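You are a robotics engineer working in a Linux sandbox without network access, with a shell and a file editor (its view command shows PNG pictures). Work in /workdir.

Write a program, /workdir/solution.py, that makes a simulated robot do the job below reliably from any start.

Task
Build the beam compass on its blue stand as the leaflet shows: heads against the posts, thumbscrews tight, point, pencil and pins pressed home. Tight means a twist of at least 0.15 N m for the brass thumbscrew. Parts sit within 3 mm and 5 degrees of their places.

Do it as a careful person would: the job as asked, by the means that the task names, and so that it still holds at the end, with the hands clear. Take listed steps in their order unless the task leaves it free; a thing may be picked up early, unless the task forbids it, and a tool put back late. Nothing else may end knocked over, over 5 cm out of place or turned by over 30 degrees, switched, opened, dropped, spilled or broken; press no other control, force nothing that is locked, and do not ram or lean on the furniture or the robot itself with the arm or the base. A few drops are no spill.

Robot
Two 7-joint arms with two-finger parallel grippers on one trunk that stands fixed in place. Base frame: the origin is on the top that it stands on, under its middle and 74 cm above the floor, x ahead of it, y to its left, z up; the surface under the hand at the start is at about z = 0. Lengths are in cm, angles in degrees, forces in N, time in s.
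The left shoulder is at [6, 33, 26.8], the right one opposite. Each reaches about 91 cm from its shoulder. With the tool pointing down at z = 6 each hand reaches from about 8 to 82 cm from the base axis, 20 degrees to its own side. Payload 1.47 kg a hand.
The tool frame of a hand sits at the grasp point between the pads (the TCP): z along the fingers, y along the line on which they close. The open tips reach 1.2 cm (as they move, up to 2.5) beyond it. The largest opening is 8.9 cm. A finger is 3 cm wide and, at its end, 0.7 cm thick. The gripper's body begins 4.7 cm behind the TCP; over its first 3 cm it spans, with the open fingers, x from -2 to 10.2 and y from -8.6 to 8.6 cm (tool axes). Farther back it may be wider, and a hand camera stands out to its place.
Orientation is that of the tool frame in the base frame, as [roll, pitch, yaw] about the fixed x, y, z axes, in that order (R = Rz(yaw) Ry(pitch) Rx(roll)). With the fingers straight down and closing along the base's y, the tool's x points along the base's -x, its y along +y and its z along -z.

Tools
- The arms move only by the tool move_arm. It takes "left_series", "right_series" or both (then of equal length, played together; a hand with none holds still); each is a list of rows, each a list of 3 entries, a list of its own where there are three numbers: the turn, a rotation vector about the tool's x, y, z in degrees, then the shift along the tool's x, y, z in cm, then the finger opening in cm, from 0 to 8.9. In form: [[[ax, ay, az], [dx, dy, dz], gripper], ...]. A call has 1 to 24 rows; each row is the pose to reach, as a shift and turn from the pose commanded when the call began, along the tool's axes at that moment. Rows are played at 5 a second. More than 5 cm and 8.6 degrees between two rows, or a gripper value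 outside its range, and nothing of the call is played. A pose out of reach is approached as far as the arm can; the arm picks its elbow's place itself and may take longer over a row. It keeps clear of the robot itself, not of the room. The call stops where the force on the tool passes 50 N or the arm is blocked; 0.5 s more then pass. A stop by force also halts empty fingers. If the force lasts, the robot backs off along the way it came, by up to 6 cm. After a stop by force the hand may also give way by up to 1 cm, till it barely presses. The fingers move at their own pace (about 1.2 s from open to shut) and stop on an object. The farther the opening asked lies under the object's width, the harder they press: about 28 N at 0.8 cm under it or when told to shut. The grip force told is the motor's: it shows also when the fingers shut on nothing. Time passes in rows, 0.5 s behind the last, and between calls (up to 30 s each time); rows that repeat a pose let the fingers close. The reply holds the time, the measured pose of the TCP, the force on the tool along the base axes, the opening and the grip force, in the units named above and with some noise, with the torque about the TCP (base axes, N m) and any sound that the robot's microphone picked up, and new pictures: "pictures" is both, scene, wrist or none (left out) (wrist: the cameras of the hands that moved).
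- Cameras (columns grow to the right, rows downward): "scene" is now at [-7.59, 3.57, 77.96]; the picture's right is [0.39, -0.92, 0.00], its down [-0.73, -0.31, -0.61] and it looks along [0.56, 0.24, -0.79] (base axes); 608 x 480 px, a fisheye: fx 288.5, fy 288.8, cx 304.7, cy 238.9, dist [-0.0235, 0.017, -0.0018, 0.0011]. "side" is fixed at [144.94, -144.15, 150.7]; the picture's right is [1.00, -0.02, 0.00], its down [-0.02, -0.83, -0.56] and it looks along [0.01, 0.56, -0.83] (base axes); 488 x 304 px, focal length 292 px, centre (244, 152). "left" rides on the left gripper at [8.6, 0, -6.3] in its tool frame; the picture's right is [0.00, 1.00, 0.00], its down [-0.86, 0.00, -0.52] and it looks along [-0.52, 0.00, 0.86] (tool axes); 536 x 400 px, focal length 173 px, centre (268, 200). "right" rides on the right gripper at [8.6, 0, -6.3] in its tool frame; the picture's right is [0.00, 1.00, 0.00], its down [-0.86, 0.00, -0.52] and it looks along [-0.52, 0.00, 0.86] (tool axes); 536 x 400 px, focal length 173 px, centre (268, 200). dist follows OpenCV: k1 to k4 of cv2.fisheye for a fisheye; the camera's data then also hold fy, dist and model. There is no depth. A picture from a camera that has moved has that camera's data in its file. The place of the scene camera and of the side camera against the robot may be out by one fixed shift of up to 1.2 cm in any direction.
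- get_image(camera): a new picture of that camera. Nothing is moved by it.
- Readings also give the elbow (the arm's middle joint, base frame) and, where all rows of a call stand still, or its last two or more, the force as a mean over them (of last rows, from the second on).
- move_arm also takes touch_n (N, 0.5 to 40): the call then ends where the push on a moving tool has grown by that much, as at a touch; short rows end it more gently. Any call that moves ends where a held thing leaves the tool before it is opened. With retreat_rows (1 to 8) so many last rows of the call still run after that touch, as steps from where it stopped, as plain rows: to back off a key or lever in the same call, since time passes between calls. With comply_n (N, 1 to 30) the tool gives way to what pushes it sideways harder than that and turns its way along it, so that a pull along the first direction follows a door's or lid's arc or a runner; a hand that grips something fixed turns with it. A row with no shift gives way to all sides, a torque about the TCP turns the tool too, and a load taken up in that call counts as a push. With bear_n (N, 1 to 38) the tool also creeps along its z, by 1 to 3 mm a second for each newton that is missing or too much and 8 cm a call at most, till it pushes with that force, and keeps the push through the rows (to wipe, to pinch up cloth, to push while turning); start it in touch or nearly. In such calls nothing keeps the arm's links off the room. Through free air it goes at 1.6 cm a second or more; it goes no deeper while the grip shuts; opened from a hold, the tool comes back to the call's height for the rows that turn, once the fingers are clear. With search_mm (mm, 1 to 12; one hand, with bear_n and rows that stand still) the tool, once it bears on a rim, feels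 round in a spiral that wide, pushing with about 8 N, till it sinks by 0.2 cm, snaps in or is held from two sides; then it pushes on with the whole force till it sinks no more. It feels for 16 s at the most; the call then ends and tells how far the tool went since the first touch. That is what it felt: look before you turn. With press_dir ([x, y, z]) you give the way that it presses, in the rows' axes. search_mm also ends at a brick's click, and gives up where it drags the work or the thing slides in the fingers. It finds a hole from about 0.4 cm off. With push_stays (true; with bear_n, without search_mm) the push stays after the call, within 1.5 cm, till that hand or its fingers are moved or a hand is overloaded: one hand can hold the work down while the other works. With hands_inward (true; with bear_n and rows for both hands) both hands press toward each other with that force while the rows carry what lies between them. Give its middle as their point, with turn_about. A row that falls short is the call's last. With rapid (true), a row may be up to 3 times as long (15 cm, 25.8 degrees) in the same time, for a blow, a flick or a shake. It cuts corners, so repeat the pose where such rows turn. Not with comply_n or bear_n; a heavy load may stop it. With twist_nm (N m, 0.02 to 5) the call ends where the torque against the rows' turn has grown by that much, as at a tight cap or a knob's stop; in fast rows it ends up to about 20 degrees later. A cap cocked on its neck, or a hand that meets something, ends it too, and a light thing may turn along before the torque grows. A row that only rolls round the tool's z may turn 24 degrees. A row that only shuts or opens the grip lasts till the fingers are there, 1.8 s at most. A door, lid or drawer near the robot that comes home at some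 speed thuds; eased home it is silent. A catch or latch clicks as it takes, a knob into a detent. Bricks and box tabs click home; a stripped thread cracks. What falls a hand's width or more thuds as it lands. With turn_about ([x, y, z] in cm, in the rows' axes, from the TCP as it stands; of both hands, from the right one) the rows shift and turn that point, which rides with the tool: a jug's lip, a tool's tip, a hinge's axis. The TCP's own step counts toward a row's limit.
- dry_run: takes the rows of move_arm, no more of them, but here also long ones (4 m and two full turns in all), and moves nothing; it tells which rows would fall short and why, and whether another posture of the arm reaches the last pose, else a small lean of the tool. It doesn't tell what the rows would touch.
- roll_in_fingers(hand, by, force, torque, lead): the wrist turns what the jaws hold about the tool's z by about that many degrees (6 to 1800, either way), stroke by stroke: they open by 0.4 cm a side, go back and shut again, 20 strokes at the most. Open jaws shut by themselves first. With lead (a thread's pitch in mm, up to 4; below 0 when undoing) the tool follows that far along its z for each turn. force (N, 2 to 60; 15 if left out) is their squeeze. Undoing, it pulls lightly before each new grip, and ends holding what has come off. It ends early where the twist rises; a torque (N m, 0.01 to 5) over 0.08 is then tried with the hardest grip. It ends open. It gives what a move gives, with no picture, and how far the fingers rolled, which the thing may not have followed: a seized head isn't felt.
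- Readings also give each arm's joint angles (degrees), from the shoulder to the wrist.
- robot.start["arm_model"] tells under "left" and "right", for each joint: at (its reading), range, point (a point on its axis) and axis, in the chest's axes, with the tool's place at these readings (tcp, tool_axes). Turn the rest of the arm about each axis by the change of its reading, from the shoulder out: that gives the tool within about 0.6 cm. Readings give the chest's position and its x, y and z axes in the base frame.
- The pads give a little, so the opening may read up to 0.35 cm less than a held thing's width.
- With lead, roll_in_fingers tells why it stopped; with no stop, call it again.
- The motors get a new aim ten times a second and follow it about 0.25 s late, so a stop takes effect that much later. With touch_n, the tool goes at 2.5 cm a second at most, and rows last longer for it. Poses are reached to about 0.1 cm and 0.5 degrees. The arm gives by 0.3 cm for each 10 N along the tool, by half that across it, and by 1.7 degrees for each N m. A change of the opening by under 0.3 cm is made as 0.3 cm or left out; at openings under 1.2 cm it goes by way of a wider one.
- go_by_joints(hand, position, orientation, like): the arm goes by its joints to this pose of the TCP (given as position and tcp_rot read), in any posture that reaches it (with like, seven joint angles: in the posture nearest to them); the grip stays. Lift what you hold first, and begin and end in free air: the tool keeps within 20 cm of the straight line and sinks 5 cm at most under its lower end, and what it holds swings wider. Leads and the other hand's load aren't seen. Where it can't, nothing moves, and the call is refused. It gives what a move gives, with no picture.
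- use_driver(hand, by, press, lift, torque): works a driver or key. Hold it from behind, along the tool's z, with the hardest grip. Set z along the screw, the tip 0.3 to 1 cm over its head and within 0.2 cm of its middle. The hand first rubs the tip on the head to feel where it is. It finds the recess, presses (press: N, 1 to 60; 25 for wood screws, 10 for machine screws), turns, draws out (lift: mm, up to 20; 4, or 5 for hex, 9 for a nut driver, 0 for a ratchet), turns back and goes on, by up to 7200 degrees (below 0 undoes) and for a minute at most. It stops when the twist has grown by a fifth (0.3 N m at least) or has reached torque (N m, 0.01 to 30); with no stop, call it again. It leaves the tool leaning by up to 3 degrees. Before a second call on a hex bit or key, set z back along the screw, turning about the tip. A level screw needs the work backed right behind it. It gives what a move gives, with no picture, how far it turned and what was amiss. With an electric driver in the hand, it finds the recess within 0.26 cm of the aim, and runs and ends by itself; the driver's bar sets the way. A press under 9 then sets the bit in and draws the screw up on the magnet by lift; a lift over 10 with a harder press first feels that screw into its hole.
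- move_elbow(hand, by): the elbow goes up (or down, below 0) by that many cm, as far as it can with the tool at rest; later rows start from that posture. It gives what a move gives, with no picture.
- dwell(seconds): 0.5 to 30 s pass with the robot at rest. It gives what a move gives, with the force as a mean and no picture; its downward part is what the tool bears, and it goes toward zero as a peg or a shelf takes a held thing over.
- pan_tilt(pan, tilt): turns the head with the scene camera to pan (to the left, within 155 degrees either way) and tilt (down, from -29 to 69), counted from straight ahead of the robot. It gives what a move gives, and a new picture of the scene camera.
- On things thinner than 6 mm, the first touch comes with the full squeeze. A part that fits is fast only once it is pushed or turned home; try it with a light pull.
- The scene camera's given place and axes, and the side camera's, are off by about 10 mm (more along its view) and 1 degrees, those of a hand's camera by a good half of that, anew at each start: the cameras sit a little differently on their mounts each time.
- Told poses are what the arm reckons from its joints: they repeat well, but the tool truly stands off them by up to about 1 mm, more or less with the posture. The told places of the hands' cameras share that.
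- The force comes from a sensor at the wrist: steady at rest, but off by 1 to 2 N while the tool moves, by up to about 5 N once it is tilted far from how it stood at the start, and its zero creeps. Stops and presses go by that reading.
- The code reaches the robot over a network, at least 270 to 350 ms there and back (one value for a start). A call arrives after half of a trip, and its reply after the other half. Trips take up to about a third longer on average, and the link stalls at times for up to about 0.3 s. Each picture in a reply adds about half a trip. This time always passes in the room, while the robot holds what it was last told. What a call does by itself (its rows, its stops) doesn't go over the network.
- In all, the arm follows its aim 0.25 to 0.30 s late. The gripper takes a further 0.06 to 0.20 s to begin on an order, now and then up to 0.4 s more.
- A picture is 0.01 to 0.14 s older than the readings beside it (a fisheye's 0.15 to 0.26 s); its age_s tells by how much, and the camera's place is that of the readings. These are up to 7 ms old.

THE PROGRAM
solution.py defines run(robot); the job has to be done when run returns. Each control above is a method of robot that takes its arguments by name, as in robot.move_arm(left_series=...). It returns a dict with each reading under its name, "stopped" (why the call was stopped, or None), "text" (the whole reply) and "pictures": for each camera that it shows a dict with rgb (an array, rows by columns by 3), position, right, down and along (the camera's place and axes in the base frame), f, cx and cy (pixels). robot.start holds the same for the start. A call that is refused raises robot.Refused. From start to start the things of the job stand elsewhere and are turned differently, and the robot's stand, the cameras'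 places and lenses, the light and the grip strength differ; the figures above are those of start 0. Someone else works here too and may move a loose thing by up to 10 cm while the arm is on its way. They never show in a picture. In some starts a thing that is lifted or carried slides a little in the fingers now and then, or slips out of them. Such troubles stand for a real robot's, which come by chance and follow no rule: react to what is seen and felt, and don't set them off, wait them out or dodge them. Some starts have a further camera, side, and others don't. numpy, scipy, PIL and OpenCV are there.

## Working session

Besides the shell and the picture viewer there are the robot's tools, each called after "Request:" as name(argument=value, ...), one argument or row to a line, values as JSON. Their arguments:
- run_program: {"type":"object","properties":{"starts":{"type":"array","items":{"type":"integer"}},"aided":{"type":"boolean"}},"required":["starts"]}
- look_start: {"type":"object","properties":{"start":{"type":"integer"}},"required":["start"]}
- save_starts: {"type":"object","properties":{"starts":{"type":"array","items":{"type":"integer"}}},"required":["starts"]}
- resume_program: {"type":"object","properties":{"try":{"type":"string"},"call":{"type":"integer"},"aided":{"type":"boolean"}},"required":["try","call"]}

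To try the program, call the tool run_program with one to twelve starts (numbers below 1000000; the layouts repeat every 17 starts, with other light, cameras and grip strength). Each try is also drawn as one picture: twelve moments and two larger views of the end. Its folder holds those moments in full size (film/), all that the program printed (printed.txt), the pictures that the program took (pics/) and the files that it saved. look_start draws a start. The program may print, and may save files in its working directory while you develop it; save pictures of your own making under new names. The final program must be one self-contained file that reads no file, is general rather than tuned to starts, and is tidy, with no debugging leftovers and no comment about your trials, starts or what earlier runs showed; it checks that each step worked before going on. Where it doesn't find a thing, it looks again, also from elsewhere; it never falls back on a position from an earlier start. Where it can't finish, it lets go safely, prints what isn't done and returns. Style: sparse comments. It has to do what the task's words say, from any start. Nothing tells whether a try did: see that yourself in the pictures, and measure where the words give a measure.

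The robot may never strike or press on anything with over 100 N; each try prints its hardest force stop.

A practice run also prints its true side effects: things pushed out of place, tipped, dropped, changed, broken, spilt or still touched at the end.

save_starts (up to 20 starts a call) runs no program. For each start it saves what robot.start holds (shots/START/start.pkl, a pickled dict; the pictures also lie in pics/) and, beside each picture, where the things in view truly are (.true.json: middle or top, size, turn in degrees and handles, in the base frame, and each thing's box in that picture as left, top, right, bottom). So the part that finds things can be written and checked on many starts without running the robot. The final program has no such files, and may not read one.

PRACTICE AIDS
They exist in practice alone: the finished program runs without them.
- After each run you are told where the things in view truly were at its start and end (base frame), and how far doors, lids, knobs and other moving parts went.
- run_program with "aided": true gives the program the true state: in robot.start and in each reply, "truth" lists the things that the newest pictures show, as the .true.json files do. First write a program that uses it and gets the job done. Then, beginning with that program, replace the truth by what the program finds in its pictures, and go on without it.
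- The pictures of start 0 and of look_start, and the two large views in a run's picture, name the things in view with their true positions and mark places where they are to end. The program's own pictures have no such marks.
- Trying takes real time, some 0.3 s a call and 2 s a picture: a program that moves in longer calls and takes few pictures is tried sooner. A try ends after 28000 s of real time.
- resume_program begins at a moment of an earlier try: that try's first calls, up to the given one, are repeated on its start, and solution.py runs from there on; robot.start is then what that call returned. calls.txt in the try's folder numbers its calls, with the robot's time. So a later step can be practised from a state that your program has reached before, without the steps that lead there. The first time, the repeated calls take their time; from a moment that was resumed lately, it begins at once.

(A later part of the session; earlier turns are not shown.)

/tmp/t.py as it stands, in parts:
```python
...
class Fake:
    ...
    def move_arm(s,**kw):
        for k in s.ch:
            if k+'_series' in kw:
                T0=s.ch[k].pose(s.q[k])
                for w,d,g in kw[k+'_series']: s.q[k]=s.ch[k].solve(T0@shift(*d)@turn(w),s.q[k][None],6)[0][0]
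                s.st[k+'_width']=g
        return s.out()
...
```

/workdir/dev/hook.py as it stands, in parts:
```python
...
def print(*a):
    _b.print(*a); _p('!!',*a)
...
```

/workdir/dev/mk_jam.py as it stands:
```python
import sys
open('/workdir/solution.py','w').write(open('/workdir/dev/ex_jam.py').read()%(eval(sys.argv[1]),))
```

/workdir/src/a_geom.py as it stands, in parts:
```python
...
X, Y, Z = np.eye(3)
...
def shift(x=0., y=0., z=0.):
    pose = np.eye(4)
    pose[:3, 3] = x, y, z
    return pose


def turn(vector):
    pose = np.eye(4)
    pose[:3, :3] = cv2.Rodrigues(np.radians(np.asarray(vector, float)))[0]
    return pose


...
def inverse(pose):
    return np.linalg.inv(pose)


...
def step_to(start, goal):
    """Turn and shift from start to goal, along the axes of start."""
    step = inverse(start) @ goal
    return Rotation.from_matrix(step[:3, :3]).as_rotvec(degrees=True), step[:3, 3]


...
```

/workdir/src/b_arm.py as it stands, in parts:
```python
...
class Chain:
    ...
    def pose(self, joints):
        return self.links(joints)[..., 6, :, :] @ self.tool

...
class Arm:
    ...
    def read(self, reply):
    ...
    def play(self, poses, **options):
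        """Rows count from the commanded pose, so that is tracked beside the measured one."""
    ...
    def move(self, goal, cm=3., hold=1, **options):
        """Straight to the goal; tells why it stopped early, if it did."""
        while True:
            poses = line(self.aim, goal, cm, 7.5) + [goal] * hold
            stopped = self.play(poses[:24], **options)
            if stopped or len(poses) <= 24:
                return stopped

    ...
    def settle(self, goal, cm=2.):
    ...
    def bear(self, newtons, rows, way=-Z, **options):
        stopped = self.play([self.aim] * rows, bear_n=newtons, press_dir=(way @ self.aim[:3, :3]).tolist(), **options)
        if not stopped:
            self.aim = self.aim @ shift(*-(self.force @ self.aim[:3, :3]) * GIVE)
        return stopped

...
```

Request:
resume_program(
  try="032_start4",
  call=137,
)

```text
start 4: the program ran to its end; ended at 360 s after 2 calls; force stops 0; side effects: bc beam is still touched; bc head0 is still touched; picture: runs/036_start4/film.png
truly, at the start (base frame, cm): compass beam middle [51.9, 0.2, 2.3], turned 82.0 degrees; dark sliding head middle [39.4, -16.2, 2.7], turned -160.0 degrees; red sliding head middle [32.4, 28.2, 2.7], turned -159.0 degrees; brass thumbscrew middle [35.4, -30.5, 1.7], turned -57.0 degrees; steel centre point middle [48.5, -18.0, 4.9], turned 90.0 degrees; black stop pin middle [44.8, -34.5, 1.5], turned -98.0 degrees; brass thumbscrew middle [36.0, 37.3, 1.7], turned -164.0 degrees; blue pencil stub middle [48.6, 28.0, 4.9], turned 90.0 degrees; black stop pin middle [44.4, 42.6, 1.5], turned -120.0 degrees; compass stand middle [39.5, 5.0, 4.6], turned 90.0 degrees; compass board middle [44.5, 5.0, 2.2], turned 90.0 degrees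; compass leaflet middle [16.6, 0.3, 13.3], turned 90.0 degrees
truly, at the end (base frame, cm): compass beam middle [39.0, 5.0, 7.6], turned -90.0 degrees; dark sliding head middle [40.2, -12.1, 7.7], turned 90.0 degrees; red sliding head middle [32.4, 28.2, 2.7], turned -159.0 degrees; brass thumbscrew middle [35.4, -30.5, 1.7], turned -57.0 degrees; steel centre point middle [48.5, -18.0, 4.9], turned 90.0 degrees; black stop pin middle [44.9, -34.5, 1.5], turned -98.0 degrees; brass thumbscrew middle [36.0, 37.3, 1.7], turned -164.0 degrees; blue pencil stub middle [48.6, 28.0, 4.9], turned 90.0 degrees; black stop pin middle [44.4, 42.6, 1.5], turned -120.0 degrees; compass stand middle [39.5, 5.0, 4.6], turned 90.0 degrees; compass board middle [44.5, 5.0, 2.2], turned 90.0 degrees; compass leaflet middle [16.6, 0.3, 13.3], turned 90.0 degrees
start t 355.1 adv 0.00 [ 40.26 -14.18   8.67] [-0.2, -0.1, 0.2] [0.02, -0.04, 0.02] 
dither t 357.8 adv 0.99 [ 40.23 -13.19   8.65] [0.0, -2.1, -1.5] [-0.06, -0.08, 0.02] 
slide t 359.4 adv 1.28 [ 40.24 -12.9    8.66] [-0.1, -1.1, -0.2] [-0.01, -0.01, 0.04] stopped in row 4 (right hand): the force on the tool changed
```

```bash
cd /workdir && cat > dev/ex_jam.py <<'EOF'
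MODE=%r
import numpy as np, math
from scipy.spatial.transform import Rotation
def run(robot):
    r=robot.start
    side='right' if abs(r['right_width']-5.3)<.3 else 'left'
    sign=1 if side=='left' else -1
    R=Rotation.from_euler('xyz',r[side+'_tcp_rot'],degrees=True).as_matrix()
    inward=np.array([0,-sign,0.]); y0=r[side+'_position'][1]
    def show(tag,r):
        p=r[side+'_position']; print(tag,'adv %%.2f'%%((p[1]-y0)*-sign),np.round(p,2),r[side+'_contact_force'],r[side+'_moment'],(r['stopped'] or '')[:18]); return (p[1]-y0)*-sign
    def rows(vs): return {side+'_series':[[[0,0,0],(np.array(v)@R).tolist(),0] for v in vs]}
    show('start',r)
    for op in MODE:
        if op[0]=='by':
            v=np.array([op[1],0,op[3]])+inward*op[2]; r=robot.move_arm(**rows([v,v,v]))
        elif op[0]=='slide':
            r=robot.move_arm(**rows([inward*.15*(i+1) for i in range(op[3] if len(op)>3 else 20)]),touch_n=op[1],**(dict(comply_n=op[2]) if op[2] else {}))
        elif op[0]=='bear':
            r=robot.move_arm(**rows([np.zeros(3)]*op[2]),bear_n=op[1],press_dir=(inward@R).tolist())
        elif op[0]=='search':
            r=robot.move_arm(**rows([np.zeros(3)]*3),bear_n=op[1],press_dir=(inward@R).tolist(),search_mm=op[2])
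        show(op,r)
EOF
python3 dev/mk_jam.py "[('by',0,-.4,0),('by',0,0,.12),('slide',4,0),('by',0,-.4,0),('by',0,0,.1),('slide',4,0)]"
```

```text
(no output)
```

Request:
resume_program(
  try="032_start9",
  call=100,
)

```text
start 9: the program ran to its end; ended at 237 s after 6 calls; force stops 0; side effects: bc beam is still touched; bc head0 is still touched; picture: runs/037_start9/film.png
truly, at the start (base frame, cm): compass beam middle [53.4, 1.4, 2.5], turned 101.0 degrees; dark sliding head middle [40.1, -20.0, 2.7], turned -66.0 degrees; red sliding head middle [45.0, 24.5, 2.7], turned 180.0 degrees; brass thumbscrew middle [38.4, -30.2, 1.7], turned -3.0 degrees; steel centre point middle [48.5, -17.9, 4.9], turned 90.0 degrees; black stop pin middle [47.1, -34.2, 1.5], turned -103.0 degrees; brass thumbscrew middle [44.9, 35.0, 1.7], turned 60.0 degrees; blue pencil stub middle [48.6, 28.0, 4.9], turned 90.0 degrees; black stop pin middle [47.4, 39.8, 1.5], turned 111.0 degrees; compass stand middle [39.5, 5.0, 4.6], turned 90.0 degrees; compass board middle [44.5, 5.0, 2.2], turned 90.0 degrees
truly, at the end (base frame, cm): compass beam middle [39.0, 5.0, 7.6], turned 90.0 degrees; dark sliding head middle [40.2, -10.5, 7.8], turned 90.0 degrees; red sliding head middle [45.0, 24.6, 2.7], turned 180.0 degrees; brass thumbscrew middle [38.4, -30.2, 1.7], turned -4.0 degrees; steel centre point middle [48.5, -17.9, 4.9], turned 90.0 degrees; black stop pin middle [47.1, -34.2, 1.5], turned -103.0 degrees; brass thumbscrew middle [44.9, 35.0, 1.7], turned 61.0 degrees; compass stand middle [39.5, 5.0, 4.6], turned 90.0 degrees; compass board middle [44.5, 5.0, 2.2], turned 90.0 degrees; compass leaflet middle [15.7, 0.0, 13.3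], turned 90.0 degrees; squaring jig middle [17.2, 6.5, -18.5], turned 90.0 degrees; dark head cheek middle [17.0, -24.0, -20.7], turned 90.0 degrees; clamping bar middle [14.0, -16.2, -20.6], turned 90.0 degrees; square board middle [13.0, 5.0, -22.0], turned 90.0 degrees
start adv 0.00 [ 40.2  -11.15   8.57] [0.2, -0.1, 0.3] [-0.03, -0.04, 0.02] stopped in row 3 (
('by', 0, -0.4, 0) adv -0.03 [ 40.18 -11.18   8.61] [1.6, 8.6, -2.6] [-0.05, -0.1, -0.1] 
('by', 0, 0, 0.12) adv -0.44 [ 40.18 -11.59   8.63] [0.2, 0.2, -1.7] [-0.03, -0.04, -0.01] 
('slide', 4, 0) adv -0.28 [ 40.18 -11.43   8.63] [0.1, -0.2, 0.0] [-0.04, -0.04, 0.01] stopped in row 4 (
('by', 0, -0.4, 0) adv -0.66 [ 40.17 -11.81   8.63] [0.8, 0.7, -0.6] [-0.01, -0.05, -0.02] 
('by', 0, 0, 0.1) adv -0.66 [ 40.17 -11.81   8.67] [0.6, 0.7, -2.4] [-0.05, -0.03, -0.01] 
('slide', 4, 0) adv -0.26 [ 40.19 -11.41   8.67] [-0.3, -0.2, -1.2] [-0.05, -0.07, 0.0] stopped in row 6 (
```

Request:
resume_program(
  try="032_start11",
  call=95,
)

```text
start 11: the program ran to its end; ended at 219 s after 6 calls; force stops 0; side effects: bc beam is still touched; bc head0 is still touched; picture: runs/038_start11/film.png
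truly, at the start (base frame, cm): compass beam middle [54.0, -5.0, 2.7], turned 90.0 degrees; dark sliding head middle [31.6, -27.5, 2.7], turned -79.0 degrees; red sliding head middle [43.6, 19.3, 2.7], turned 24.0 degrees; brass thumbscrew middle [35.8, -32.7, 1.7], turned 146.0 degrees; steel centre point middle [48.5, -28.0, 4.9], turned 90.0 degrees; black stop pin middle [46.6, -41.5, 1.5], turned 176.0 degrees; brass thumbscrew middle [42.5, 37.0, 1.3], turned 81.0 degrees; blue pencil stub middle [48.6, 18.0, 4.9], turned 90.0 degrees; black stop pin middle [45.2, 29.1, 1.5], turned -139.0 degrees; compass stand middle [39.5, -5.0, 4.6], turned 90.0 degrees; compass board middle [44.5, -5.0, 2.2], turned 90.0 degrees; compass leaflet middle [16.5, -5.3, 13.3], turned 92.0 degrees
truly, at the end (base frame, cm): compass beam middle [39.1, -5.0, 7.6], turned -90.0 degrees; dark sliding head middle [40.3, -22.4, 7.9], turned 89.0 degrees; red sliding head middle [43.6, 19.3, 2.7], turned 24.0 degrees; brass thumbscrew middle [35.8, -32.7, 1.7], turned 146.0 degrees; steel centre point middle [48.5, -28.0, 4.9], turned 90.0 degrees; brass thumbscrew middle [42.5, 37.0, 1.3], turned 81.0 degrees; compass stand middle [39.5, -5.0, 4.6], turned 90.0 degrees; compass board middle [44.5, -5.0, 2.2], turned 90.0 degrees; compass leaflet middle [16.5, -5.3, 13.3], turned 92.0 degrees; squaring jig middle [17.2, -3.5, -18.5], turned 90.0 degrees; clamping bar middle [14.0, -26.2, -20.6], turned 90.0 degrees; square board middle [13.0, -5.0, -22.0], turned 90.0 degrees
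start adv 0.00 [ 40.26 -23.07   8.64] [0.0, -0.5, -0.4] [-0.04, 0.0, 0.02] stopped in row 10 
('by', 0, -0.4, 0) adv -0.39 [ 40.24 -23.46   8.73] [0.3, -0.1, -0.1] [0.0, 0.03, 0.01] 
('by', 0, 0, 0.12) adv -0.41 [ 40.23 -23.48   8.76] [-0.4, -0.7, -1.9] [-0.06, 0.0, 0.02] 
('slide', 4, 0) adv 0.00 [ 40.26 -23.07   8.76] [-0.3, -0.5, -2.3] [-0.07, -0.03, 0.03] stopped in row 5 (
('by', 0, -0.4, 0) adv -0.36 [ 40.29 -23.43   8.74] [0.5, -0.5, -1.9] [-0.08, 0.01, 0.0] 
('by', 0, 0, 0.1) adv -0.38 [ 40.27 -23.45   8.84] [0.3, -0.4, -2.0] [-0.09, 0.0, 0.0] 
('slide', 4, 0) adv -0.29 [ 40.28 -23.36   8.78] [0.3, -1.9, -2.2] [-0.07, 0.0, 0.02] stopped in row 4 (
```

Request:
resume_program(
  try="032_start8",
  call=118,
)

```text
start 8: the program ran to its end; ended at 275 s after 6 calls; force stops 0; side effects: bc beam is still touched; bc head0 is still touched; picture: runs/039_start8/film.png
truly, at the start (base frame, cm): compass beam middle [54.0, 0.0, 2.7], turned 90.0 degrees; dark sliding head middle [33.0, -25.2, 2.7], turned -93.0 degrees; red sliding head middle [38.0, 22.1, 2.7], turned -148.0 degrees; brass thumbscrew middle [41.2, -32.1, 1.7], turned 18.0 degrees; steel centre point middle [48.5, -23.0, 4.9], turned 90.0 degrees; black stop pin middle [43.2, -39.4, 1.5], turned -96.0 degrees; brass thumbscrew middle [40.0, 39.5, 1.7], turned -140.0 degrees; blue pencil stub middle [48.6, 23.0, 4.9], turned 90.0 degrees; black stop pin middle [46.3, 38.3, 1.5], turned 132.0 degrees; compass stand middle [39.5, 0.0, 4.6], turned 90.0 degrees; compass board middle [44.5, 0.0, 2.2], turned 90.0 degrees; compass leaflet middle [16.1, -2.3, 13.3], turned 91.0 degrees
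truly, at the end (base frame, cm): compass beam middle [39.0, 0.0, 7.6], turned -90.0 degrees; dark sliding head middle [40.2, -15.6, 7.8], turned 89.0 degrees; red sliding head middle [38.1, 22.1, 2.7], turned -148.0 degrees; brass thumbscrew middle [41.2, -32.1, 1.7], turned 19.0 degrees; steel centre point middle [48.5, -22.9, 4.9], turned 90.0 degrees; black stop pin middle [43.2, -39.4, 1.5], turned -96.0 degrees; brass thumbscrew middle [40.0, 39.5, 1.7], turned -139.0 degrees; compass stand middle [39.5, 0.0, 4.6], turned 90.0 degrees; compass board middle [44.5, 0.0, 2.2], turned 90.0 degrees; compass leaflet middle [16.1, -2.3, 13.3], turned 91.0 degrees
start adv 0.00 [ 40.27 -16.78   8.58] [0.2, 0.0, -0.5] [0.03, -0.04, 0.1] stopped in row 3 (
('by', 0, -0.4, 0) adv -0.06 [ 40.2  -16.84   8.58] [0.1, 8.8, -2.0] [0.04, -0.06, -0.02] 
('by', 0, 0, 0.12) adv -0.42 [ 40.28 -17.2    8.66] [-0.6, -0.1, -1.3] [0.02, -0.05, -0.01] 
('slide', 4, 0) adv 0.57 [ 40.28 -16.21   8.65] [-0.5, -1.3, -1.1] [0.03, -0.05, 0.01] stopped in row 9 (
('by', 0, -0.4, 0) adv 0.17 [ 40.26 -16.61   8.7 ] [-0.6, -0.2, -2.4] [0.0, -0.06, -0.01] 
('by', 0, 0, 0.1) adv 0.17 [ 40.26 -16.61   8.74] [-0.3, 0.1, -2.6] [-0.02, -0.06, -0.01] 
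('slide', 4, 0) adv 0.35 [ 40.22 -16.43   8.71] [-0.3, -0.7, -2.7] [-0.03, -0.09, -0.01] stopped in row 4 (
```

```bash
cd /workdir && python3 dev/mk_jam.py "[('bear',8,6),('bear',12,6),('bear',16,6),('bear',20,6),('bear',24,6),('slide',4,1.5)]"
```

```text
(no output)
```

Request:
resume_program(
  try="032_start9",
  call=100,
)

```text
start 9: the program ran to its end; ended at 240 s after 6 calls; force stops 0; side effects: bc beam is still touched; bc head0 is still touched; picture: runs/040_start9/film.png
truly, at the start (base frame, cm): compass beam middle [53.4, 1.4, 2.5], turned 101.0 degrees; dark sliding head middle [40.1, -20.0, 2.7], turned -66.0 degrees; red sliding head middle [45.0, 24.5, 2.7], turned 180.0 degrees; brass thumbscrew middle [38.4, -30.2, 1.7], turned -3.0 degrees; steel centre point middle [48.5, -17.9, 4.9], turned 90.0 degrees; black stop pin middle [47.1, -34.2, 1.5], turned -103.0 degrees; brass thumbscrew middle [44.9, 35.0, 1.7], turned 60.0 degrees; blue pencil stub middle [48.6, 28.0, 4.9], turned 90.0 degrees; black stop pin middle [47.4, 39.8, 1.5], turned 111.0 degrees; compass stand middle [39.5, 5.0, 4.6], turned 90.0 degrees; compass board middle [44.5, 5.0, 2.2], turned 90.0 degrees
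truly, at the end (base frame, cm): compass beam middle [39.0, 5.2, 7.6], turned 90.0 degrees; dark sliding head middle [40.3, -10.2, 7.7], turned 90.0 degrees; red sliding head middle [45.0, 24.7, 2.7], turned 180.0 degrees; brass thumbscrew middle [38.4, -30.1, 1.7], turned -4.0 degrees; steel centre point middle [48.5, -17.8, 4.9], turned 90.0 degrees; black stop pin middle [47.1, -34.0, 1.5], turned -103.0 degrees; brass thumbscrew middle [44.9, 35.1, 1.7], turned 60.0 degrees; compass stand middle [39.5, 5.3, 4.6], turned 90.0 degrees; compass board middle [44.5, 5.1, 2.2], turned 90.0 degrees; compass leaflet middle [15.7, 0.0, 13.3], turned 90.0 degrees; squaring jig middle [17.2, 6.5, -18.5], turned 90.0 degrees; clamping bar middle [14.0, -16.2, -20.6], turned 90.0 degrees; dark head cheek middle [17.0, -24.0, -20.7], turned 90.0 degrees; square board middle [13.0, 5.0, -22.0], turned 90.0 degrees
start adv 0.00 [ 40.2  -11.15   8.57] [0.2, -0.1, 0.3] [-0.03, -0.04, 0.02] stopped in row 3 (
('bear', 8, 6) adv 0.05 [ 40.22 -11.1    8.56] [-1.0, -9.4, 3.6] [-0.02, -0.03, 0.22] 
('bear', 12, 6) adv 0.10 [ 40.23 -11.05   8.55] [-1.5, -11.2, 4.2] [-0.01, -0.02, 0.18] 
('bear', 16, 6) adv 0.20 [ 40.26 -10.95   8.52] [-2.7, -16.4, 6.6] [-0.14, 0.02, 0.17] 
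('bear', 20, 6) adv 0.27 [ 40.28 -10.88   8.55] [-3.9, -20.3, 8.7] [-0.25, -0.03, 0.21] 
('bear', 24, 6) adv 0.36 [ 40.3  -10.79   8.53] [-2.7, -23.6, 9.5] [-0.37, 0.01, 0.26] 
('slide', 4, 1.5) adv 0.63 [ 40.33 -10.52   8.42] [-0.7, 0.3, -0.1] [0.01, 0.03, 0.02] stopped in row 5 (
```

Request:
resume_program(
  try="032_start8",
  call=118,
)

```text
start 8: the program ran to its end; ended at 276 s after 6 calls; force stops 0; side effects: bc beam is still touched; bc head0 is still touched; picture: runs/041_start8/film.png
truly, at the start (base frame, cm): compass beam middle [54.0, 0.0, 2.7], turned 90.0 degrees; dark sliding head middle [33.0, -25.2, 2.7], turned -93.0 degrees; red sliding head middle [38.0, 22.1, 2.7], turned -148.0 degrees; brass thumbscrew middle [41.2, -32.1, 1.7], turned 18.0 degrees; steel centre point middle [48.5, -23.0, 4.9], turned 90.0 degrees; black stop pin middle [43.2, -39.4, 1.5], turned -96.0 degrees; brass thumbscrew middle [40.0, 39.5, 1.7], turned -140.0 degrees; blue pencil stub middle [48.6, 23.0, 4.9], turned 90.0 degrees; black stop pin middle [46.3, 38.3, 1.5], turned 132.0 degrees; compass stand middle [39.5, 0.0, 4.6], turned 90.0 degrees; compass board middle [44.5, 0.0, 2.2], turned 90.0 degrees; compass leaflet middle [16.1, -2.3, 13.3], turned 91.0 degrees
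truly, at the end (base frame, cm): compass beam middle [39.1, 0.3, 7.6], turned -90.0 degrees; dark sliding head middle [40.4, -14.6, 7.7], turned 90.0 degrees; red sliding head middle [38.1, 22.2, 2.7], turned -148.0 degrees; brass thumbscrew middle [41.2, -32.0, 1.7], turned 19.0 degrees; steel centre point middle [48.5, -22.9, 4.9], turned 90.0 degrees; black stop pin middle [43.2, -39.3, 1.5], turned -96.0 degrees; brass thumbscrew middle [40.0, 39.6, 1.7], turned -139.0 degrees; compass stand middle [39.6, 0.3, 4.6], turned 90.0 degrees; compass board middle [44.5, 0.1, 2.2], turned 90.0 degrees; compass leaflet middle [16.1, -2.3, 13.3], turned 91.0 degrees
start adv 0.00 [ 40.27 -16.78   8.58] [0.2, 0.0, -0.5] [0.03, -0.04, 0.1] stopped in row 3 (
('bear', 8, 6) adv 0.02 [ 40.27 -16.76   8.58] [0.2, -5.7, 0.7] [0.04, -0.01, 0.15] 
('bear', 12, 6) adv 0.09 [ 40.3  -16.69   8.58] [-1.4, -11.6, 2.2] [0.04, 0.04, 0.15] 
('bear', 16, 6) adv 1.11 [ 40.33 -15.67   8.57] [-1.5, -11.7, 1.9] [0.0, 0.1, 0.26] 
('bear', 20, 6) adv 1.19 [ 40.34 -15.59   8.56] [-2.2, -19.4, 4.1] [-0.15, 0.09, 0.27] 
('bear', 24, 6) adv 1.34 [ 40.37 -15.44   8.57] [-1.7, -24.0, 5.1] [-0.27, 0.09, 0.26] 
('slide', 4, 1.5) adv 1.47 [ 40.35 -15.31   8.55] [-0.1, -0.4, -0.7] [0.05, -0.01, -0.01] stopped in row 3 (
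```

Request:
resume_program(
  try="032_start11",
  call=95,
)

```text
start 11: the program ran to its end; ended at 222 s after 6 calls; force stops 0; side effects: bc beam is still touched; bc head0 is still touched; picture: runs/042_start11/film.png
truly, at the start (base frame, cm): compass beam middle [54.0, -5.0, 2.7], turned 90.0 degrees; dark sliding head middle [31.6, -27.5, 2.7], turned -79.0 degrees; red sliding head middle [43.6, 19.3, 2.7], turned 24.0 degrees; brass thumbscrew middle [35.8, -32.7, 1.7], turned 146.0 degrees; steel centre point middle [48.5, -28.0, 4.9], turned 90.0 degrees; black stop pin middle [46.6, -41.5, 1.5], turned 176.0 degrees; brass thumbscrew middle [42.5, 37.0, 1.3], turned 81.0 degrees; blue pencil stub middle [48.6, 18.0, 4.9], turned 90.0 degrees; black stop pin middle [45.2, 29.1, 1.5], turned -139.0 degrees; compass stand middle [39.5, -5.0, 4.6], turned 90.0 degrees; compass board middle [44.5, -5.0, 2.2], turned 90.0 degrees; compass leaflet middle [16.5, -5.3, 13.3], turned 92.0 degrees
truly, at the end (base frame, cm): compass beam middle [39.1, -4.5, 7.6], turned -90.0 degrees; dark sliding head middle [40.5, -19.2, 7.7], turned 90.0 degrees; red sliding head middle [43.6, 19.3, 2.7], turned 24.0 degrees; brass thumbscrew middle [35.8, -32.7, 1.7], turned 145.0 degrees; steel centre point middle [48.5, -27.9, 4.9], turned 90.0 degrees; black stop pin middle [46.6, -41.5, 1.5], turned 176.0 degrees; brass thumbscrew middle [42.5, 37.0, 1.3], turned 81.0 degrees; compass stand middle [39.6, -4.5, 4.6], turned 90.0 degrees; compass board middle [44.5, -5.0, 2.2], turned 90.0 degrees; compass leaflet middle [16.5, -5.3, 13.3], turned 92.0 degrees; squaring jig middle [17.2, -3.5, -18.5], turned 90.0 degrees; clamping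 bar middle [14.0, -26.2, -20.6], turned 90.0 degrees; square board middle [13.0, -5.0, -22.0], turned 90.0 degrees
start adv 0.00 [ 40.26 -23.07   8.64] [0.0, -0.5, -0.4] [-0.04, 0.0, 0.02] stopped in row 10 
('bear', 8, 6) adv 0.08 [ 40.29 -22.99   8.64] [-1.2, -8.3, -0.8] [-0.18, 0.03, 0.15] 
('bear', 12, 6) adv 0.11 [ 40.3  -22.96   8.65] [-0.8, -11.3, -0.6] [-0.25, 0.02, 0.17] 
('bear', 16, 6) adv 0.15 [ 40.33 -22.92   8.66] [-2.1, -15.5, 0.2] [-0.3, 0.05, 0.24] 
('bear', 20, 6) adv 1.77 [ 40.34 -21.3    8.65] [-0.6, -8.6, -1.4] [-0.17, 0.01, 0.09] 
('bear', 24, 6) adv 2.80 [ 40.41 -20.27   8.63] [-1.1, -21.7, 0.8] [-0.4, 0.08, 0.3] 
('slide', 4, 1.5) adv 2.96 [ 40.43 -20.11   8.63] [-0.1, -2.0, -0.1] [-0.03, 0.01, 0.05] stopped in row 3 (
```

```bash
cd /workdir && cat > dev/ex_map.py <<'EOF'

np.set_printoptions(suppress=True,precision=2,linewidth=200)
class A(Arm):
    def __init__(s,robot,side):
        s.robot,s.side,s.snapped=robot,side,False; s.read(robot.start); s.opening=0.
def run(robot):
    a=A(robot,'right'); P0=a.pose.copy(); OUT0=4.8
    C=P0[:3,3]+(-1.25,.85,-1.0)
    def at(out,d):
        return shift(d[0],OUT0-out,d[1]+.03)@shift(*C)@turn(d[2:5])@shift(*-C)@P0
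    def out(): return OUT0-(a.pose[1,3]-P0[1,3])
    def dev():
        T=shift(*-C)@a.pose@inverse(P0)@shift(*C); w,m=step_to(np.eye(4),T); return np.r_[m[0],m[2]-.03,w]
    def back():
        for k in range(3):
            a.move(shift(y=-(7.9-out()))@a.aim,cm=.4,hold=2)
            if out()>7.6: return
    trials=[np.zeros(5)]
    for k,vals in ((1,(-.08,.08)),(0,(-.08,.08)),(2,(-2,-1,1,2)),(4,(-2,-1,1,2)),(3,(-2,-1,1,2))):
        for v in vals:
            d=np.zeros(5); d[k]=v; trials.append(d)
    trials+= [np.zeros(5)]*2
    for d in trials:
        back(); a.settle(at(7.6,d)); e=dev()
        for k in range(2):
            st=a.move(shift(y=out()-2.5)@a.aim,cm=.15,hold=1,touch_n=4)
            if st or out()<2.7: break
        print(d,'was',e,'-> out %.2f'%out(),'now',dev(),a.force,a.reply['right_moment'])
EOF
cat src/a_geom.py src/b_arm.py dev/ex_map.py > solution.py
```

```text
(no output)
```

Request:
resume_program(
  try="032_start9",
  call=100,
)

```text
start 9: the program ran to its end; ended at 371 s after 73 calls; force stops 0; side effects: bc beam is still touched; bc head0 is still touched; picture: runs/043_start9/film.png
truly, at the start (base frame, cm): compass beam middle [53.4, 1.4, 2.5], turned 101.0 degrees; dark sliding head middle [40.1, -20.0, 2.7], turned -66.0 degrees; red sliding head middle [45.0, 24.5, 2.7], turned 180.0 degrees; brass thumbscrew middle [38.4, -30.2, 1.7], turned -3.0 degrees; steel centre point middle [48.5, -17.9, 4.9], turned 90.0 degrees; black stop pin middle [47.1, -34.2, 1.5], turned -103.0 degrees; brass thumbscrew middle [44.9, 35.0, 1.7], turned 60.0 degrees; blue pencil stub middle [48.6, 28.0, 4.9], turned 90.0 degrees; black stop pin middle [47.4, 39.8, 1.5], turned 111.0 degrees; compass stand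 middle [39.5, 5.0, 4.6], turned 90.0 degrees; compass board middle [44.5, 5.0, 2.2], turned 90.0 degrees
truly, at the end (base frame, cm): compass beam middle [39.0, 4.8, 7.6], turned 90.0 degrees; dark sliding head middle [40.2, -11.3, 7.7], turned 90.0 degrees; red sliding head middle [45.0, 24.6, 2.7], turned 180.0 degrees; brass thumbscrew middle [38.4, -30.2, 1.7], turned -4.0 degrees; steel centre point middle [48.6, -17.9, 4.9], turned 90.0 degrees; black stop pin middle [47.1, -34.1, 1.5], turned -103.0 degrees; brass thumbscrew middle [44.9, 35.0, 1.7], turned 61.0 degrees; compass stand middle [39.5, 4.7, 4.6], turned 90.0 degrees; compass board middle [44.5, 5.0, 2.2], turned 90.0 degrees; compass leaflet middle [15.7, 0.0, 13.3], turned 90.0 degrees; squaring jig middle [17.2, 6.5, -18.5], turned 90.0 degrees; dark head cheek middle [17.0, -24.0, -20.7], turned 90.0 degrees; clamping bar middle [14.0, -16.2, -20.6], turned 90.0 degrees; square board middle [13.0, 5.0, -22.0], turned 90.0 degrees
0.    0.   -0.1 ] -> out 7.19 now [ 0.02 -0.09 -0.    0.   -0.1 ] [-0.3 -0.1  0. ] [0.01, -0.04, 0.0]
[0.   0.08 0.   0.   0.  ] was [ 0.    0.12 -0.    0.   -0.1 ] -> out 6.81 now [-0.03  0.07 -0.3   0.    0.  ] [0.  0.4 0. ] [-0.03, -0.04, -0.02]
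[-0.08  0.    0.    0.    0.  ] was [-0.09 -0.03  0.2  -0.    0.  ] -> out 7.07 now [-0.04 -0.05  0.3  -0.    0.  ] [-0.4  0.2  0.3] [-0.02, -0.06, 0.0]
[0.08 0.   0.   0.   0.  ] was [ 0.09  0.05 -0.3   0.    0.  ] -> out 5.20 now [ 0.02 -0.01 -0.2   0.    0.  ] [-0.8 -0.2  0.2] [-0.02, -0.08, 0.01]
[ 0.  0. -2.  0.  0.] was [-0.01 -0.01 -1.8   0.1  -0.  ] -> out 5.68 now [ 0.03  0.04 -1.8   0.1  -0.  ] [-0.2 -0.3  0.2] [-0.01, -0.04, 0.0]
[ 0.  0. -1.  0.  0.] was [-0.08  0.   -1.3   0.1  -0.  ] -> out 6.76 now [-0.04  0.02 -1.3   0.    0.  ] [ 0.1 -0.3  0.1] [-0.04, -0.03, 0.0]
[0. 0. 1. 0. 0.] was [ 0.05 -0.05  0.9  -0.2  -0.1 ] -> out 6.09 now [-0.01 -0.03  0.9  -0.2  -0.1 ] [-0.4  0.   0.2] [-0.02, -0.03, 0.01]
[0. 0. 2. 0. 0.] was [ 0.02  0.06  1.9   0.29 -0.1 ] -> out 6.80 now [-0.    0.    2.4   0.19 -0.1 ] [-0.3  0.2  0. ] [-0.04, -0.03, -0.01]
[ 0.  0.  0.  0. -2.] was [-0.03 -0.04 -0.   -0.1  -1.7 ] -> out 7.01 now [-0.   -0.05 -0.   -0.1  -1.7 ] [-0.5  0.2  0.3] [0.0, 0.0, 0.0]
[ 0.  0.  0.  0. -1.] was [-0.02  0.05 -0.   -0.1  -1.2 ] -> out 5.70 now [ 0.03 -0.   -0.   -0.1  -1.2 ] [-0.7 -0.6  0.1] [0.01, -0.04, 0.01]
[0. 0. 0. 0. 1.] was [ 0.02  0.01  0.   -0.1   1.2 ] -> out 6.04 now [-0.02 -0.02  0.   -0.2   1.2 ] [0.  0.1 0.2] [0.01, -0.02, -0.01]
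[0. 0. 0. 0. 2.] was [ 0.02 -0.   -0.    0.3   1.8 ] -> out 5.11 now [ 0.   -0.02 -0.    0.3   1.7 ] [-0.1 -0.2  0. ] [-0.04, -0.05, -0.03]
[ 0.  0.  0. -2.  0.] was [ 0.02  0.04  0.1  -2.    0.3 ] -> out 6.93 now [-0.  -0.  -0.1 -1.8  0.2] [ 0.   0.6 -0.1] [-0.01, 0.05, -0.01]
[ 0.  0.  0. -1.  0.] was [-0.05  0.03 -0.   -1.2   0.  ] -> out 6.80 now [ 0.01  0.02 -0.   -1.2  -0.1 ] [-0.3  0.   0. ] [-0.04, 0.0, 0.01]
[0. 0. 0. 1. 0.] was [-0.01  0.01  0.1   0.8  -0.1 ] -> out 5.61 now [ 0.02 -0.02  0.1   0.8   0.  ] [-0.6 -0.2  0.2] [0.0, -0.02, 0.03]
[0. 0. 0. 2. 0.] was [ 0.    0.01  0.01  2.2  -0.1 ] -> out 7.19 now [0.01 0.01 0.   2.2  0.  ] [-0.6 -0.1  0.3] [0.01, -0.04, 0.02]
[0. 0. 0. 0. 0.] was [-0.05 -0.   -0.1   0.   -0.1 ] -> out 7.23 now [ 0.   -0.03 -0.1   0.   -0.1 ] [-0.3  0.1  0.3] [-0.02, -0.05, 0.0]
[0. 0. 0. 0. 0.] was [ 0.   -0.03 -0.1   0.   -0.1 ] -> out 5.86 now [ 0.01  0.01 -0.1   0.   -0.1 ] [-0.2 -0.2  0. ] [0.01, -0.05, 0.0]
```

```bash
cd /workdir && cat > dev/ex_map.py <<'EOF'

np.set_printoptions(suppress=True,precision=2,linewidth=200)
class A(Arm):
    def __init__(s,robot,side):
        s.robot,s.side,s.snapped=robot,side,False; s.read(robot.start); s.opening=0.
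def run(robot):
    a=A(robot,'right'); P0=a.pose.copy(); OUT0=4.8
    C=P0[:3,3]+(-1.25,.85,-1.0)
    def at(out,d=np.zeros(5)):
        return shift(d[0],OUT0-out,d[1]+.03)@shift(*C)@turn(d[2:5])@shift(*-C)@P0
    def out(): return OUT0-(a.pose[1,3]-P0[1,3])
    def back():
        for k in range(3):
            a.move(shift(y=-(7.9-out()))@a.aim,cm=.4,hold=2)
            if out()>7.6: return
    def wig(k,amp,b):
        vs=[]
        for s in (1,1,-1,-1,1,1,-1,-1,0):
            d=np.zeros(5); d[k]=amp*s; vs.append(at(out(),d))
        a.aim=a.pose; a.play(vs,bear_n=b,press_dir=(Y@a.aim[:3,:3]).tolist())
    S={'pitch':lambda:wig(2,2,4),'yaw':lambda:wig(4,1.5,4),'roll':lambda:wig(3,2,4),'z':lambda:wig(1,.25,4),'x':lambda:wig(0,.2,4),
       'search':lambda:a.bear(8,3,Y,search_mm=2)}
    for name in list(S)*2:
        back(); a.settle(at(7.6)); log=[]
        for k in range(7):
            a.move(shift(y=out()-2.5)@a.aim,cm=.15,hold=1,touch_n=4); log.append('%.2f'%out())
            if out()<3: break
            S[name](); log.append('(%.2f)'%out())
            if out()<3: break
        print(name,' '.join(log))
EOF
cat src/a_geom.py src/b_arm.py dev/ex_map.py > solution.py
```

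```text
(no output)
```

Request:
resume_program(
  try="032_start9",
  call=100,
)

```text
start 9: the program ran to its end; ended at 438 s after 71 calls; force stops 0; side effects: bc beam is still touched; bc head0 is still touched; picture: runs/044_start9/film.png
truly, at the start (base frame, cm): compass beam middle [53.4, 1.4, 2.5], turned 101.0 degrees; dark sliding head middle [40.1, -20.0, 2.7], turned -66.0 degrees; red sliding head middle [45.0, 24.5, 2.7], turned 180.0 degrees; brass thumbscrew middle [38.4, -30.2, 1.7], turned -3.0 degrees; steel centre point middle [48.5, -17.9, 4.9], turned 90.0 degrees; black stop pin middle [47.1, -34.2, 1.5], turned -103.0 degrees; brass thumbscrew middle [44.9, 35.0, 1.7], turned 60.0 degrees; blue pencil stub middle [48.6, 28.0, 4.9], turned 90.0 degrees; black stop pin middle [47.4, 39.8, 1.5], turned 111.0 degrees; compass stand middle [39.5, 5.0, 4.6], turned 90.0 degrees; compass board middle [44.5, 5.0, 2.2], turned 90.0 degrees
truly, at the end (base frame, cm): compass beam middle [39.0, 4.9, 7.6], turned 90.0 degrees; dark sliding head middle [40.2, -8.0, 7.7], turned 90.0 degrees; red sliding head middle [45.0, 24.6, 2.7], turned 180.0 degrees; brass thumbscrew middle [38.4, -30.2, 1.7], turned -4.0 degrees; black stop pin middle [47.1, -34.1, 1.5], turned -103.0 degrees; brass thumbscrew middle [44.9, 35.0, 1.7], turned 61.0 degrees; compass stand middle [39.5, 4.9, 4.6], turned 90.0 degrees; compass board middle [44.5, 5.0, 2.2], turned 90.0 degrees; compass leaflet middle [15.7, 0.0, 13.3], turned 90.0 degrees; squaring jig middle [17.2, 6.5, -18.5], turned 90.0 degrees; clamping bar middle [14.0, -16.2, -20.6], turned 90.0 degrees; dark head cheek middle [17.0, -24.0, -20.7], turned 90.0 degrees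; square board middle [13.0, 5.0, -22.0], turned 90.0 degrees
pitch 7.17 (5.66) 4.42 (3.37) 2.49
yaw 6.79 (5.31) 2.54
roll 7.09 (5.85) 4.98 (3.92) 2.48
z 7.12 (6.12) 3.88 (2.70)
x 7.03 (6.14) 5.85 (5.62) 2.53
search 6.78 (-0.00)
pitch 4.82 (3.88) 2.57
yaw 2.42
roll 2.54
z 4.56 (3.46) 2.46
x 2.52
search 2.52
```

```bash
cat /workdir/runs/044_start9/printed.txt
```

```text
pitch 7.17 (5.66) 4.42 (3.37) 2.49
yaw 6.79 (5.31) 2.54
roll 7.09 (5.85) 4.98 (3.92) 2.48
z 7.12 (6.12) 3.88 (2.70)
x 7.03 (6.14) 5.85 (5.62) 2.53
search 6.78 (-0.00)
pitch 4.82 (3.88) 2.57
yaw 2.42
roll 2.54
z 4.56 (3.46) 2.46
x 2.52
search 2.52
```

```bash
cd /workdir && cat > dev/tr.sh <<'EOF'
#!/bin/bash
# tr.sh run_start from to
awk "/^== step $2/{p=1;print;next} /^== step/{p=0} p" runs/$1/trace.txt | sed -e "s/'touch_n'/t/; s/'comply_n'/c/; s/'bear_n'/b/; s/array//g; s/  */ /g" | cut -c1-${3:-190}
EOF
chmod +x dev/tr.sh; dev/tr.sh 032_start14 'seat_beam'; dev/tr.sh 032_start14 'slide_head the red' | head -50
```

```text
== step seat_beam the beam t=51 cpu 21 real 142
 shot 14 l t=100 seat_beam>fetch>find>close_ups>look
 shot 15 l t=104 seat_beam>fetch>find>close_ups>look
 sight 0.59 0.59 0.19 0.00 beam [ 55.47 6.29 1.03 0.04 0.24 159.1 ] m=0.59 [14, 15] err [-0.03 -0.11 0.13] tilt 0
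 plan the beam 1.4s ('pick', ([55.47, 6.29, 3.79]), ([180. , 0.17, 69.11]), 'put z', ([ 0., 0., -1.]), 'x', ([ 0., -1., 0.]), 'grip', ([0. , 0. , 2.84]))
 shot 16 l t=114 seat_beam>fetch>pick
 confirm d=[-0.05 0.02 0.1 ] beam [ 55.42 6.31 1.05 -0.04 -0.17 159.2 ] m=0.75 [16] err [-0.08 -0.09 0.15] tilt 0
 l pick {t: 5} off [ 0. 0.05 -0. ] at [55.42 6.35 4.89] F [-0.4 0.2 0.1] w 2.43 
 l pick {t: 5} off [-0.05 0.01 -0.04] at [55.37 6.32 3.85] F [-0.3 0.3 0.1] w 2.43 
 shot 17 l t=119 seat_beam>fetch>pick
 confirm d=[ 0. 0.01 -0.02] beam [ 55.42 6.32 1.03 0.03 0.19 159.15] m=0.71 [16, 17] err [-0.08 -0.08 0.13] tilt 0
 shot 18 l t=130 seat_beam>glance
 shot 19 l t=132 seat_beam>glance
 locate d=[-0.02 -0.16 -0.02] compass stand [38.94 4.88 -0.02 -0.11 0.1 -0.14] m=0.50 [18, 19] err [-0.05 -0.11 -0.02] tilt 0
 check_grip d=[0.04 0. 0.02] beam [36. 5.01 11.74 0.11 -0.13 -0. ] m=0.82 [19] err [0. 0.01 0.14] tilt 0
 l lower {t: 4, c: 1.5} off [0.01 0.03 0.74] at [38.92 4.93 9.66] F [-0.3 0.1 0.7] w 1.2 TOUCH 
 l lower {b: 6, c: 1} off [-0.01 0.01 0. ] at [38.91 4.94 9.66] F [-0.7 -0.7 5.8] w 1.2 
 shot 20 l t=150 seat_beam>glance
 shot 21 l t=152 seat_beam>glance
 locate d=[ 0.02 -0.01 0. ] compass stand [38.98 4.87 0. 0.03 -0.12 -0.1 ] m=0.50 [20, 21] err [-0.03 -0.14 0. ] tilt 0
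 locate d=[ 0.01 -0.15 -0.01] beam [38.95 4.74 6.69 0.27 0.09 -0.17] m=0.51 [20, 21] err [-0.05 -0.27 -0.01] tilt 0
 l touch {t: 3} off [0.03 0.01 0.59] at [39.01 4.88 10.97] F [-0.3 0.2 0.4] w 0.0 TOUCH 
 felt -0.01 seat_beam
== step slide_head the red head t=260 cpu 30 real 440
 shot 31 l t=281 slide_head>fetch>find>close_ups>look
 shot 32 l t=285 slide_head>fetch>find>close_ups>look
 sight 0.61 0.61 red [ 30.38 31.06 0.83 -0.12 1.46 137.28] m=0.61 [31, 32] err [-0.03 -0.15 -0.08] tilt 0
 plan the red head 0.5s ('pick', ([28.9 , 31.34, 3.68]), ([179.5 , 1.02, 47.28]), 'put z', ([-0., -0., -1.]), 'x', ([-0., -1., 0.]), 'grip', ([1.25, 0.85, 2.71]))
 shot 33 l t=292 slide_head>fetch>pick
 confirm d=[ 0.04 0.08 -0.01] red [ 30.42 31.16 0.94 -0.02 0.26 136.74] m=0.70 [33] err [ 0.01 -0.07 0.04] tilt 0
 l pick {t: 5} off [-0.02 0.02 -0.03] at [28.91 31.43 4.63] F [-0.3 0. 0. ] w 6.52 
 l pick {t: 5} off [ 0. 0.02 -0.05] at [28.93 31.43 3.61] F [-0.3 0.2 0.2] w 6.52 
 shot 34 l t=298 slide_head>fetch>pick
 confirm d=[-0.01 0.01 -0. ] red [ 30.41 31.17 0.94 -0.24 -0.08 136.51] m=0.70 [33, 34] err [-0. -0.07 0.04] tilt 0
 REFUSED left [ 92.6 -32.3 -69.8 149.5 139.1 -50.5 -78.7] [ 79.47 -32.72 -64.28 146.48 -36.15 55.04 -48.07] it found no way there; nothing moved
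 REFUSED left [ 92.6 -32.3 -69.8 149.5 139.1 -50.5 -78.7] [ 77.78 -31.06 -62.86 146.69 -34.27 54. -49.54] it found no way there; nothing moved
 REFUSED left [ 92.6 -32.3 -69.8 149.5 139.1 -50.5 -78.7] [ 70.09 -25.3 -55.9 147.42 -26.91 50.7 -55.3 ] it found no way there; nothing moved
 REFUSED left [ 85.5 -40.1 -53.8 140.3 146. -69.6 -81.3] [ 79.47 -32.72 -64.28 146.48 -36.15 55.04 -48.07] it found no way there; nothing moved
 REFUSED left [ 85.5 -40.1 -53.8 140.3 146. -69.6 -81.3] [ 77.78 -31.06 -62.86 146.69 -34.27 54. -49.54] it found no way there; nothing moved
 REFUSED left [ 85.5 -40.1 -53.8 140.3 146. -69.6 -81.3] [ 70.09 -25.3 -55.9 147.42 -26.91 50.7 -55.3 ] it found no way there; nothing moved
 REFUSED left [ 85.5 -40.1 -53.8 140.3 146. -69.6 -81.3] [ 85.1 -48.12 -54.15 132.71 -37.3 82.29 -41.9 ] it found no way there; nothing moved
 REFUSED left [ 85.5 -40.1 -53.8 140.3 146. -69.6 -81.3] [ 84.56 -47.59 -53.93 132.78 -36.85 81.91 -42.32] it found no way there; nothing moved
 REFUSED left [ 85.5 -40.1 -53.8 140.3 146. -69.6 -81.3] [ 90.17 -53.46 -55.81 132.06 -41.55 86.24 -37.87] it found no way there; nothing moved
 REFUSED left [ 85.5 -40.1 -53.8 140.3 146. -69.6 -81.3] [ 78.83 -66.78 -53.11 128.53 -48.42 100.72 39.28] it found no way there; nothing moved
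 REFUSED left [ 85.5 -40.1 -53.8 140.3 146. -69.6 -81.3] [ 78.06 -65.89 -53.15 128.65 -47.86 99.93 38.67] it found no way there; nothing moved
 REFUSED left [ 85.5 -40.1 -53.8 140.3 146. -69.6 -81.3] [ 76.66 -64.26 -53.18 128.85 -46.81 98.51 37.57] it found no way there; nothing moved
 REFUSED left [ 85.5 -40.1 -53.8 140.3 146. -69.6 -81.3] [ 79.43 -67.54 -53.14 128.36 -48.74 101.33 -50.36] it found no way there; nothing moved
 REFUSED left [ 85.5 -40.1 -53.8 140.3 146. -69.6 -81.3] [ 80.45 -68.74 -53.04 128.21 -49.48 102.41 -49.57] it found no way there; nothing moved
 REFUSED left [ 85.5 -40.1 -53.8 140.3 146. -69.6 -81.3] [ 74.83 -62.24 -53.23 129.04 -45.32 96.72 -53.98] it found no way there; nothing moved
 REFUSED left [ 85.5 -40.1 -53.8 140.3 146. -69.6 -81.3] [ 85.1 -48.12 -54.15 132.71 -37.3 82.29 -41.9 ] it found no way there; nothing moved
 REFUSED left [ 85.5 -40.1 -53.8 140.3 146. -69.6 -81.3] [ 84.56 -47.59 -53.93 132.78 -36.85 81.91 -42.32] it found no way there; nothing moved
 REFUSED left [ 85.5 -40.1 -53.8 140.3 146. -69.6 -81.3] [ 90.17 -53.46 -55.81 132.06 -41.55 86.24 -37.87] it found no way there; nothing moved
!! the red head: the left arm finds no free way
 l lay {t: 3} off [ 0.04 0.01 -0.05] at [28.98 31.46 4.86] F [-0.2 0.1 0.1] w 5.32 
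 l lay {t: 3} off [-0.01 -0.03 0.46] at [28.93 31.42 3.59] F [-0.3 -0.3 0.8] w 5.32 TOUCH 
 shot 35 l t=334 survey>look
 shot 36 l t=338 survey>look
 sight 0.58 0.34 red [ 30.34 31.17 0.89 0.51 0.8 136.48] m=0.58 [35, 36] err [-0.04 -0.05 -0.01] tilt 0
 sight 0.41 0.10 thumbscrew [ 41.5 36.82 1.17 -24.52 -72.52 -31.81] m=0.41 [35, 36] err [ 0.09 -0.04 0. ] tilt 74
 sight 0.38 0.10 0.06 pencil [48.57 27.93 0.73 -0.42 0.85 -0.67] m=0.38 [35, 36] err [ 0.03 -0.04 -0.21] tilt 1
 sight 0.60 0.26 0.25 0.24 stop pin [ 45.79 38.03 1.37 126.54 -2.09 126.11] m=0.60 [35, 36] err [ 0.08 -0.1 -0.13] tilt 90
 shot 37 l t=348 slide_head>fetch>find>close_ups>look
 shot 38 l t=353 slide_head>fetch>find>close_ups>look
 sight 0.63 0.63 red [ 30.4 31.16 0.88 -0.33 0.25 136.53] m=0.63 [37, 38] err [-0.02 -0.08 -0.02] tilt 0
 plan the red head 0.5s ('pick', ([28.9 , 31.41, 3.63]), ([179.69, 0.09, 46.53]), 'put z', ([-0., -0., -1.]), 'x', ([-0., -1., 0.]), 'grip', ([1.25, 0.85, 2.71]))
 shot 39 l t=358 slide_head>fetch>pick
 confirm d=[ 0.03 0.03 -0.01] red [ 30.4 31.18 0.91 0.28 0.49 135.84] m=0.69 [39] err [ 0.01 -0.04 0.01] tilt 0
 l pick {t: 5} off [-0.04 0.03 0.03] at [28.89 31.49 4.66] F [-0.2 0.3 0. ] w 6.52 
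 l pick {t: 5} off [ 0.04 -0.01 0.01] at [28.97 31.44 3.64] F [-0.6 0.2 0.2] w 6.52 
 shot 40 l t=364 slide_head>fetch>pick
 confirm d=[-0.01 0.02 0. ] red [ 30.39 31.21 0.9 0.27 -0.15 135.56] m=0.69 [39, 40] err [-0. -0.02 0.01] tilt 0
 REFUSED left [ 89.3 -25.5 -69.6 148. 146.2 -47.1 -87.9] [ 80.14 -32.81 -64.51 146.32 -36.28 55.17 -47.72] it found no way there; nothing moved
 REFUSED left [ 89.3 -25.5 -69.6 148. 146.2 -47.1 -87.9] [ 78.1 -30.8 -62.78 146.58 -33.99 53.92 -49.51] it found no way there; nothing moved
```

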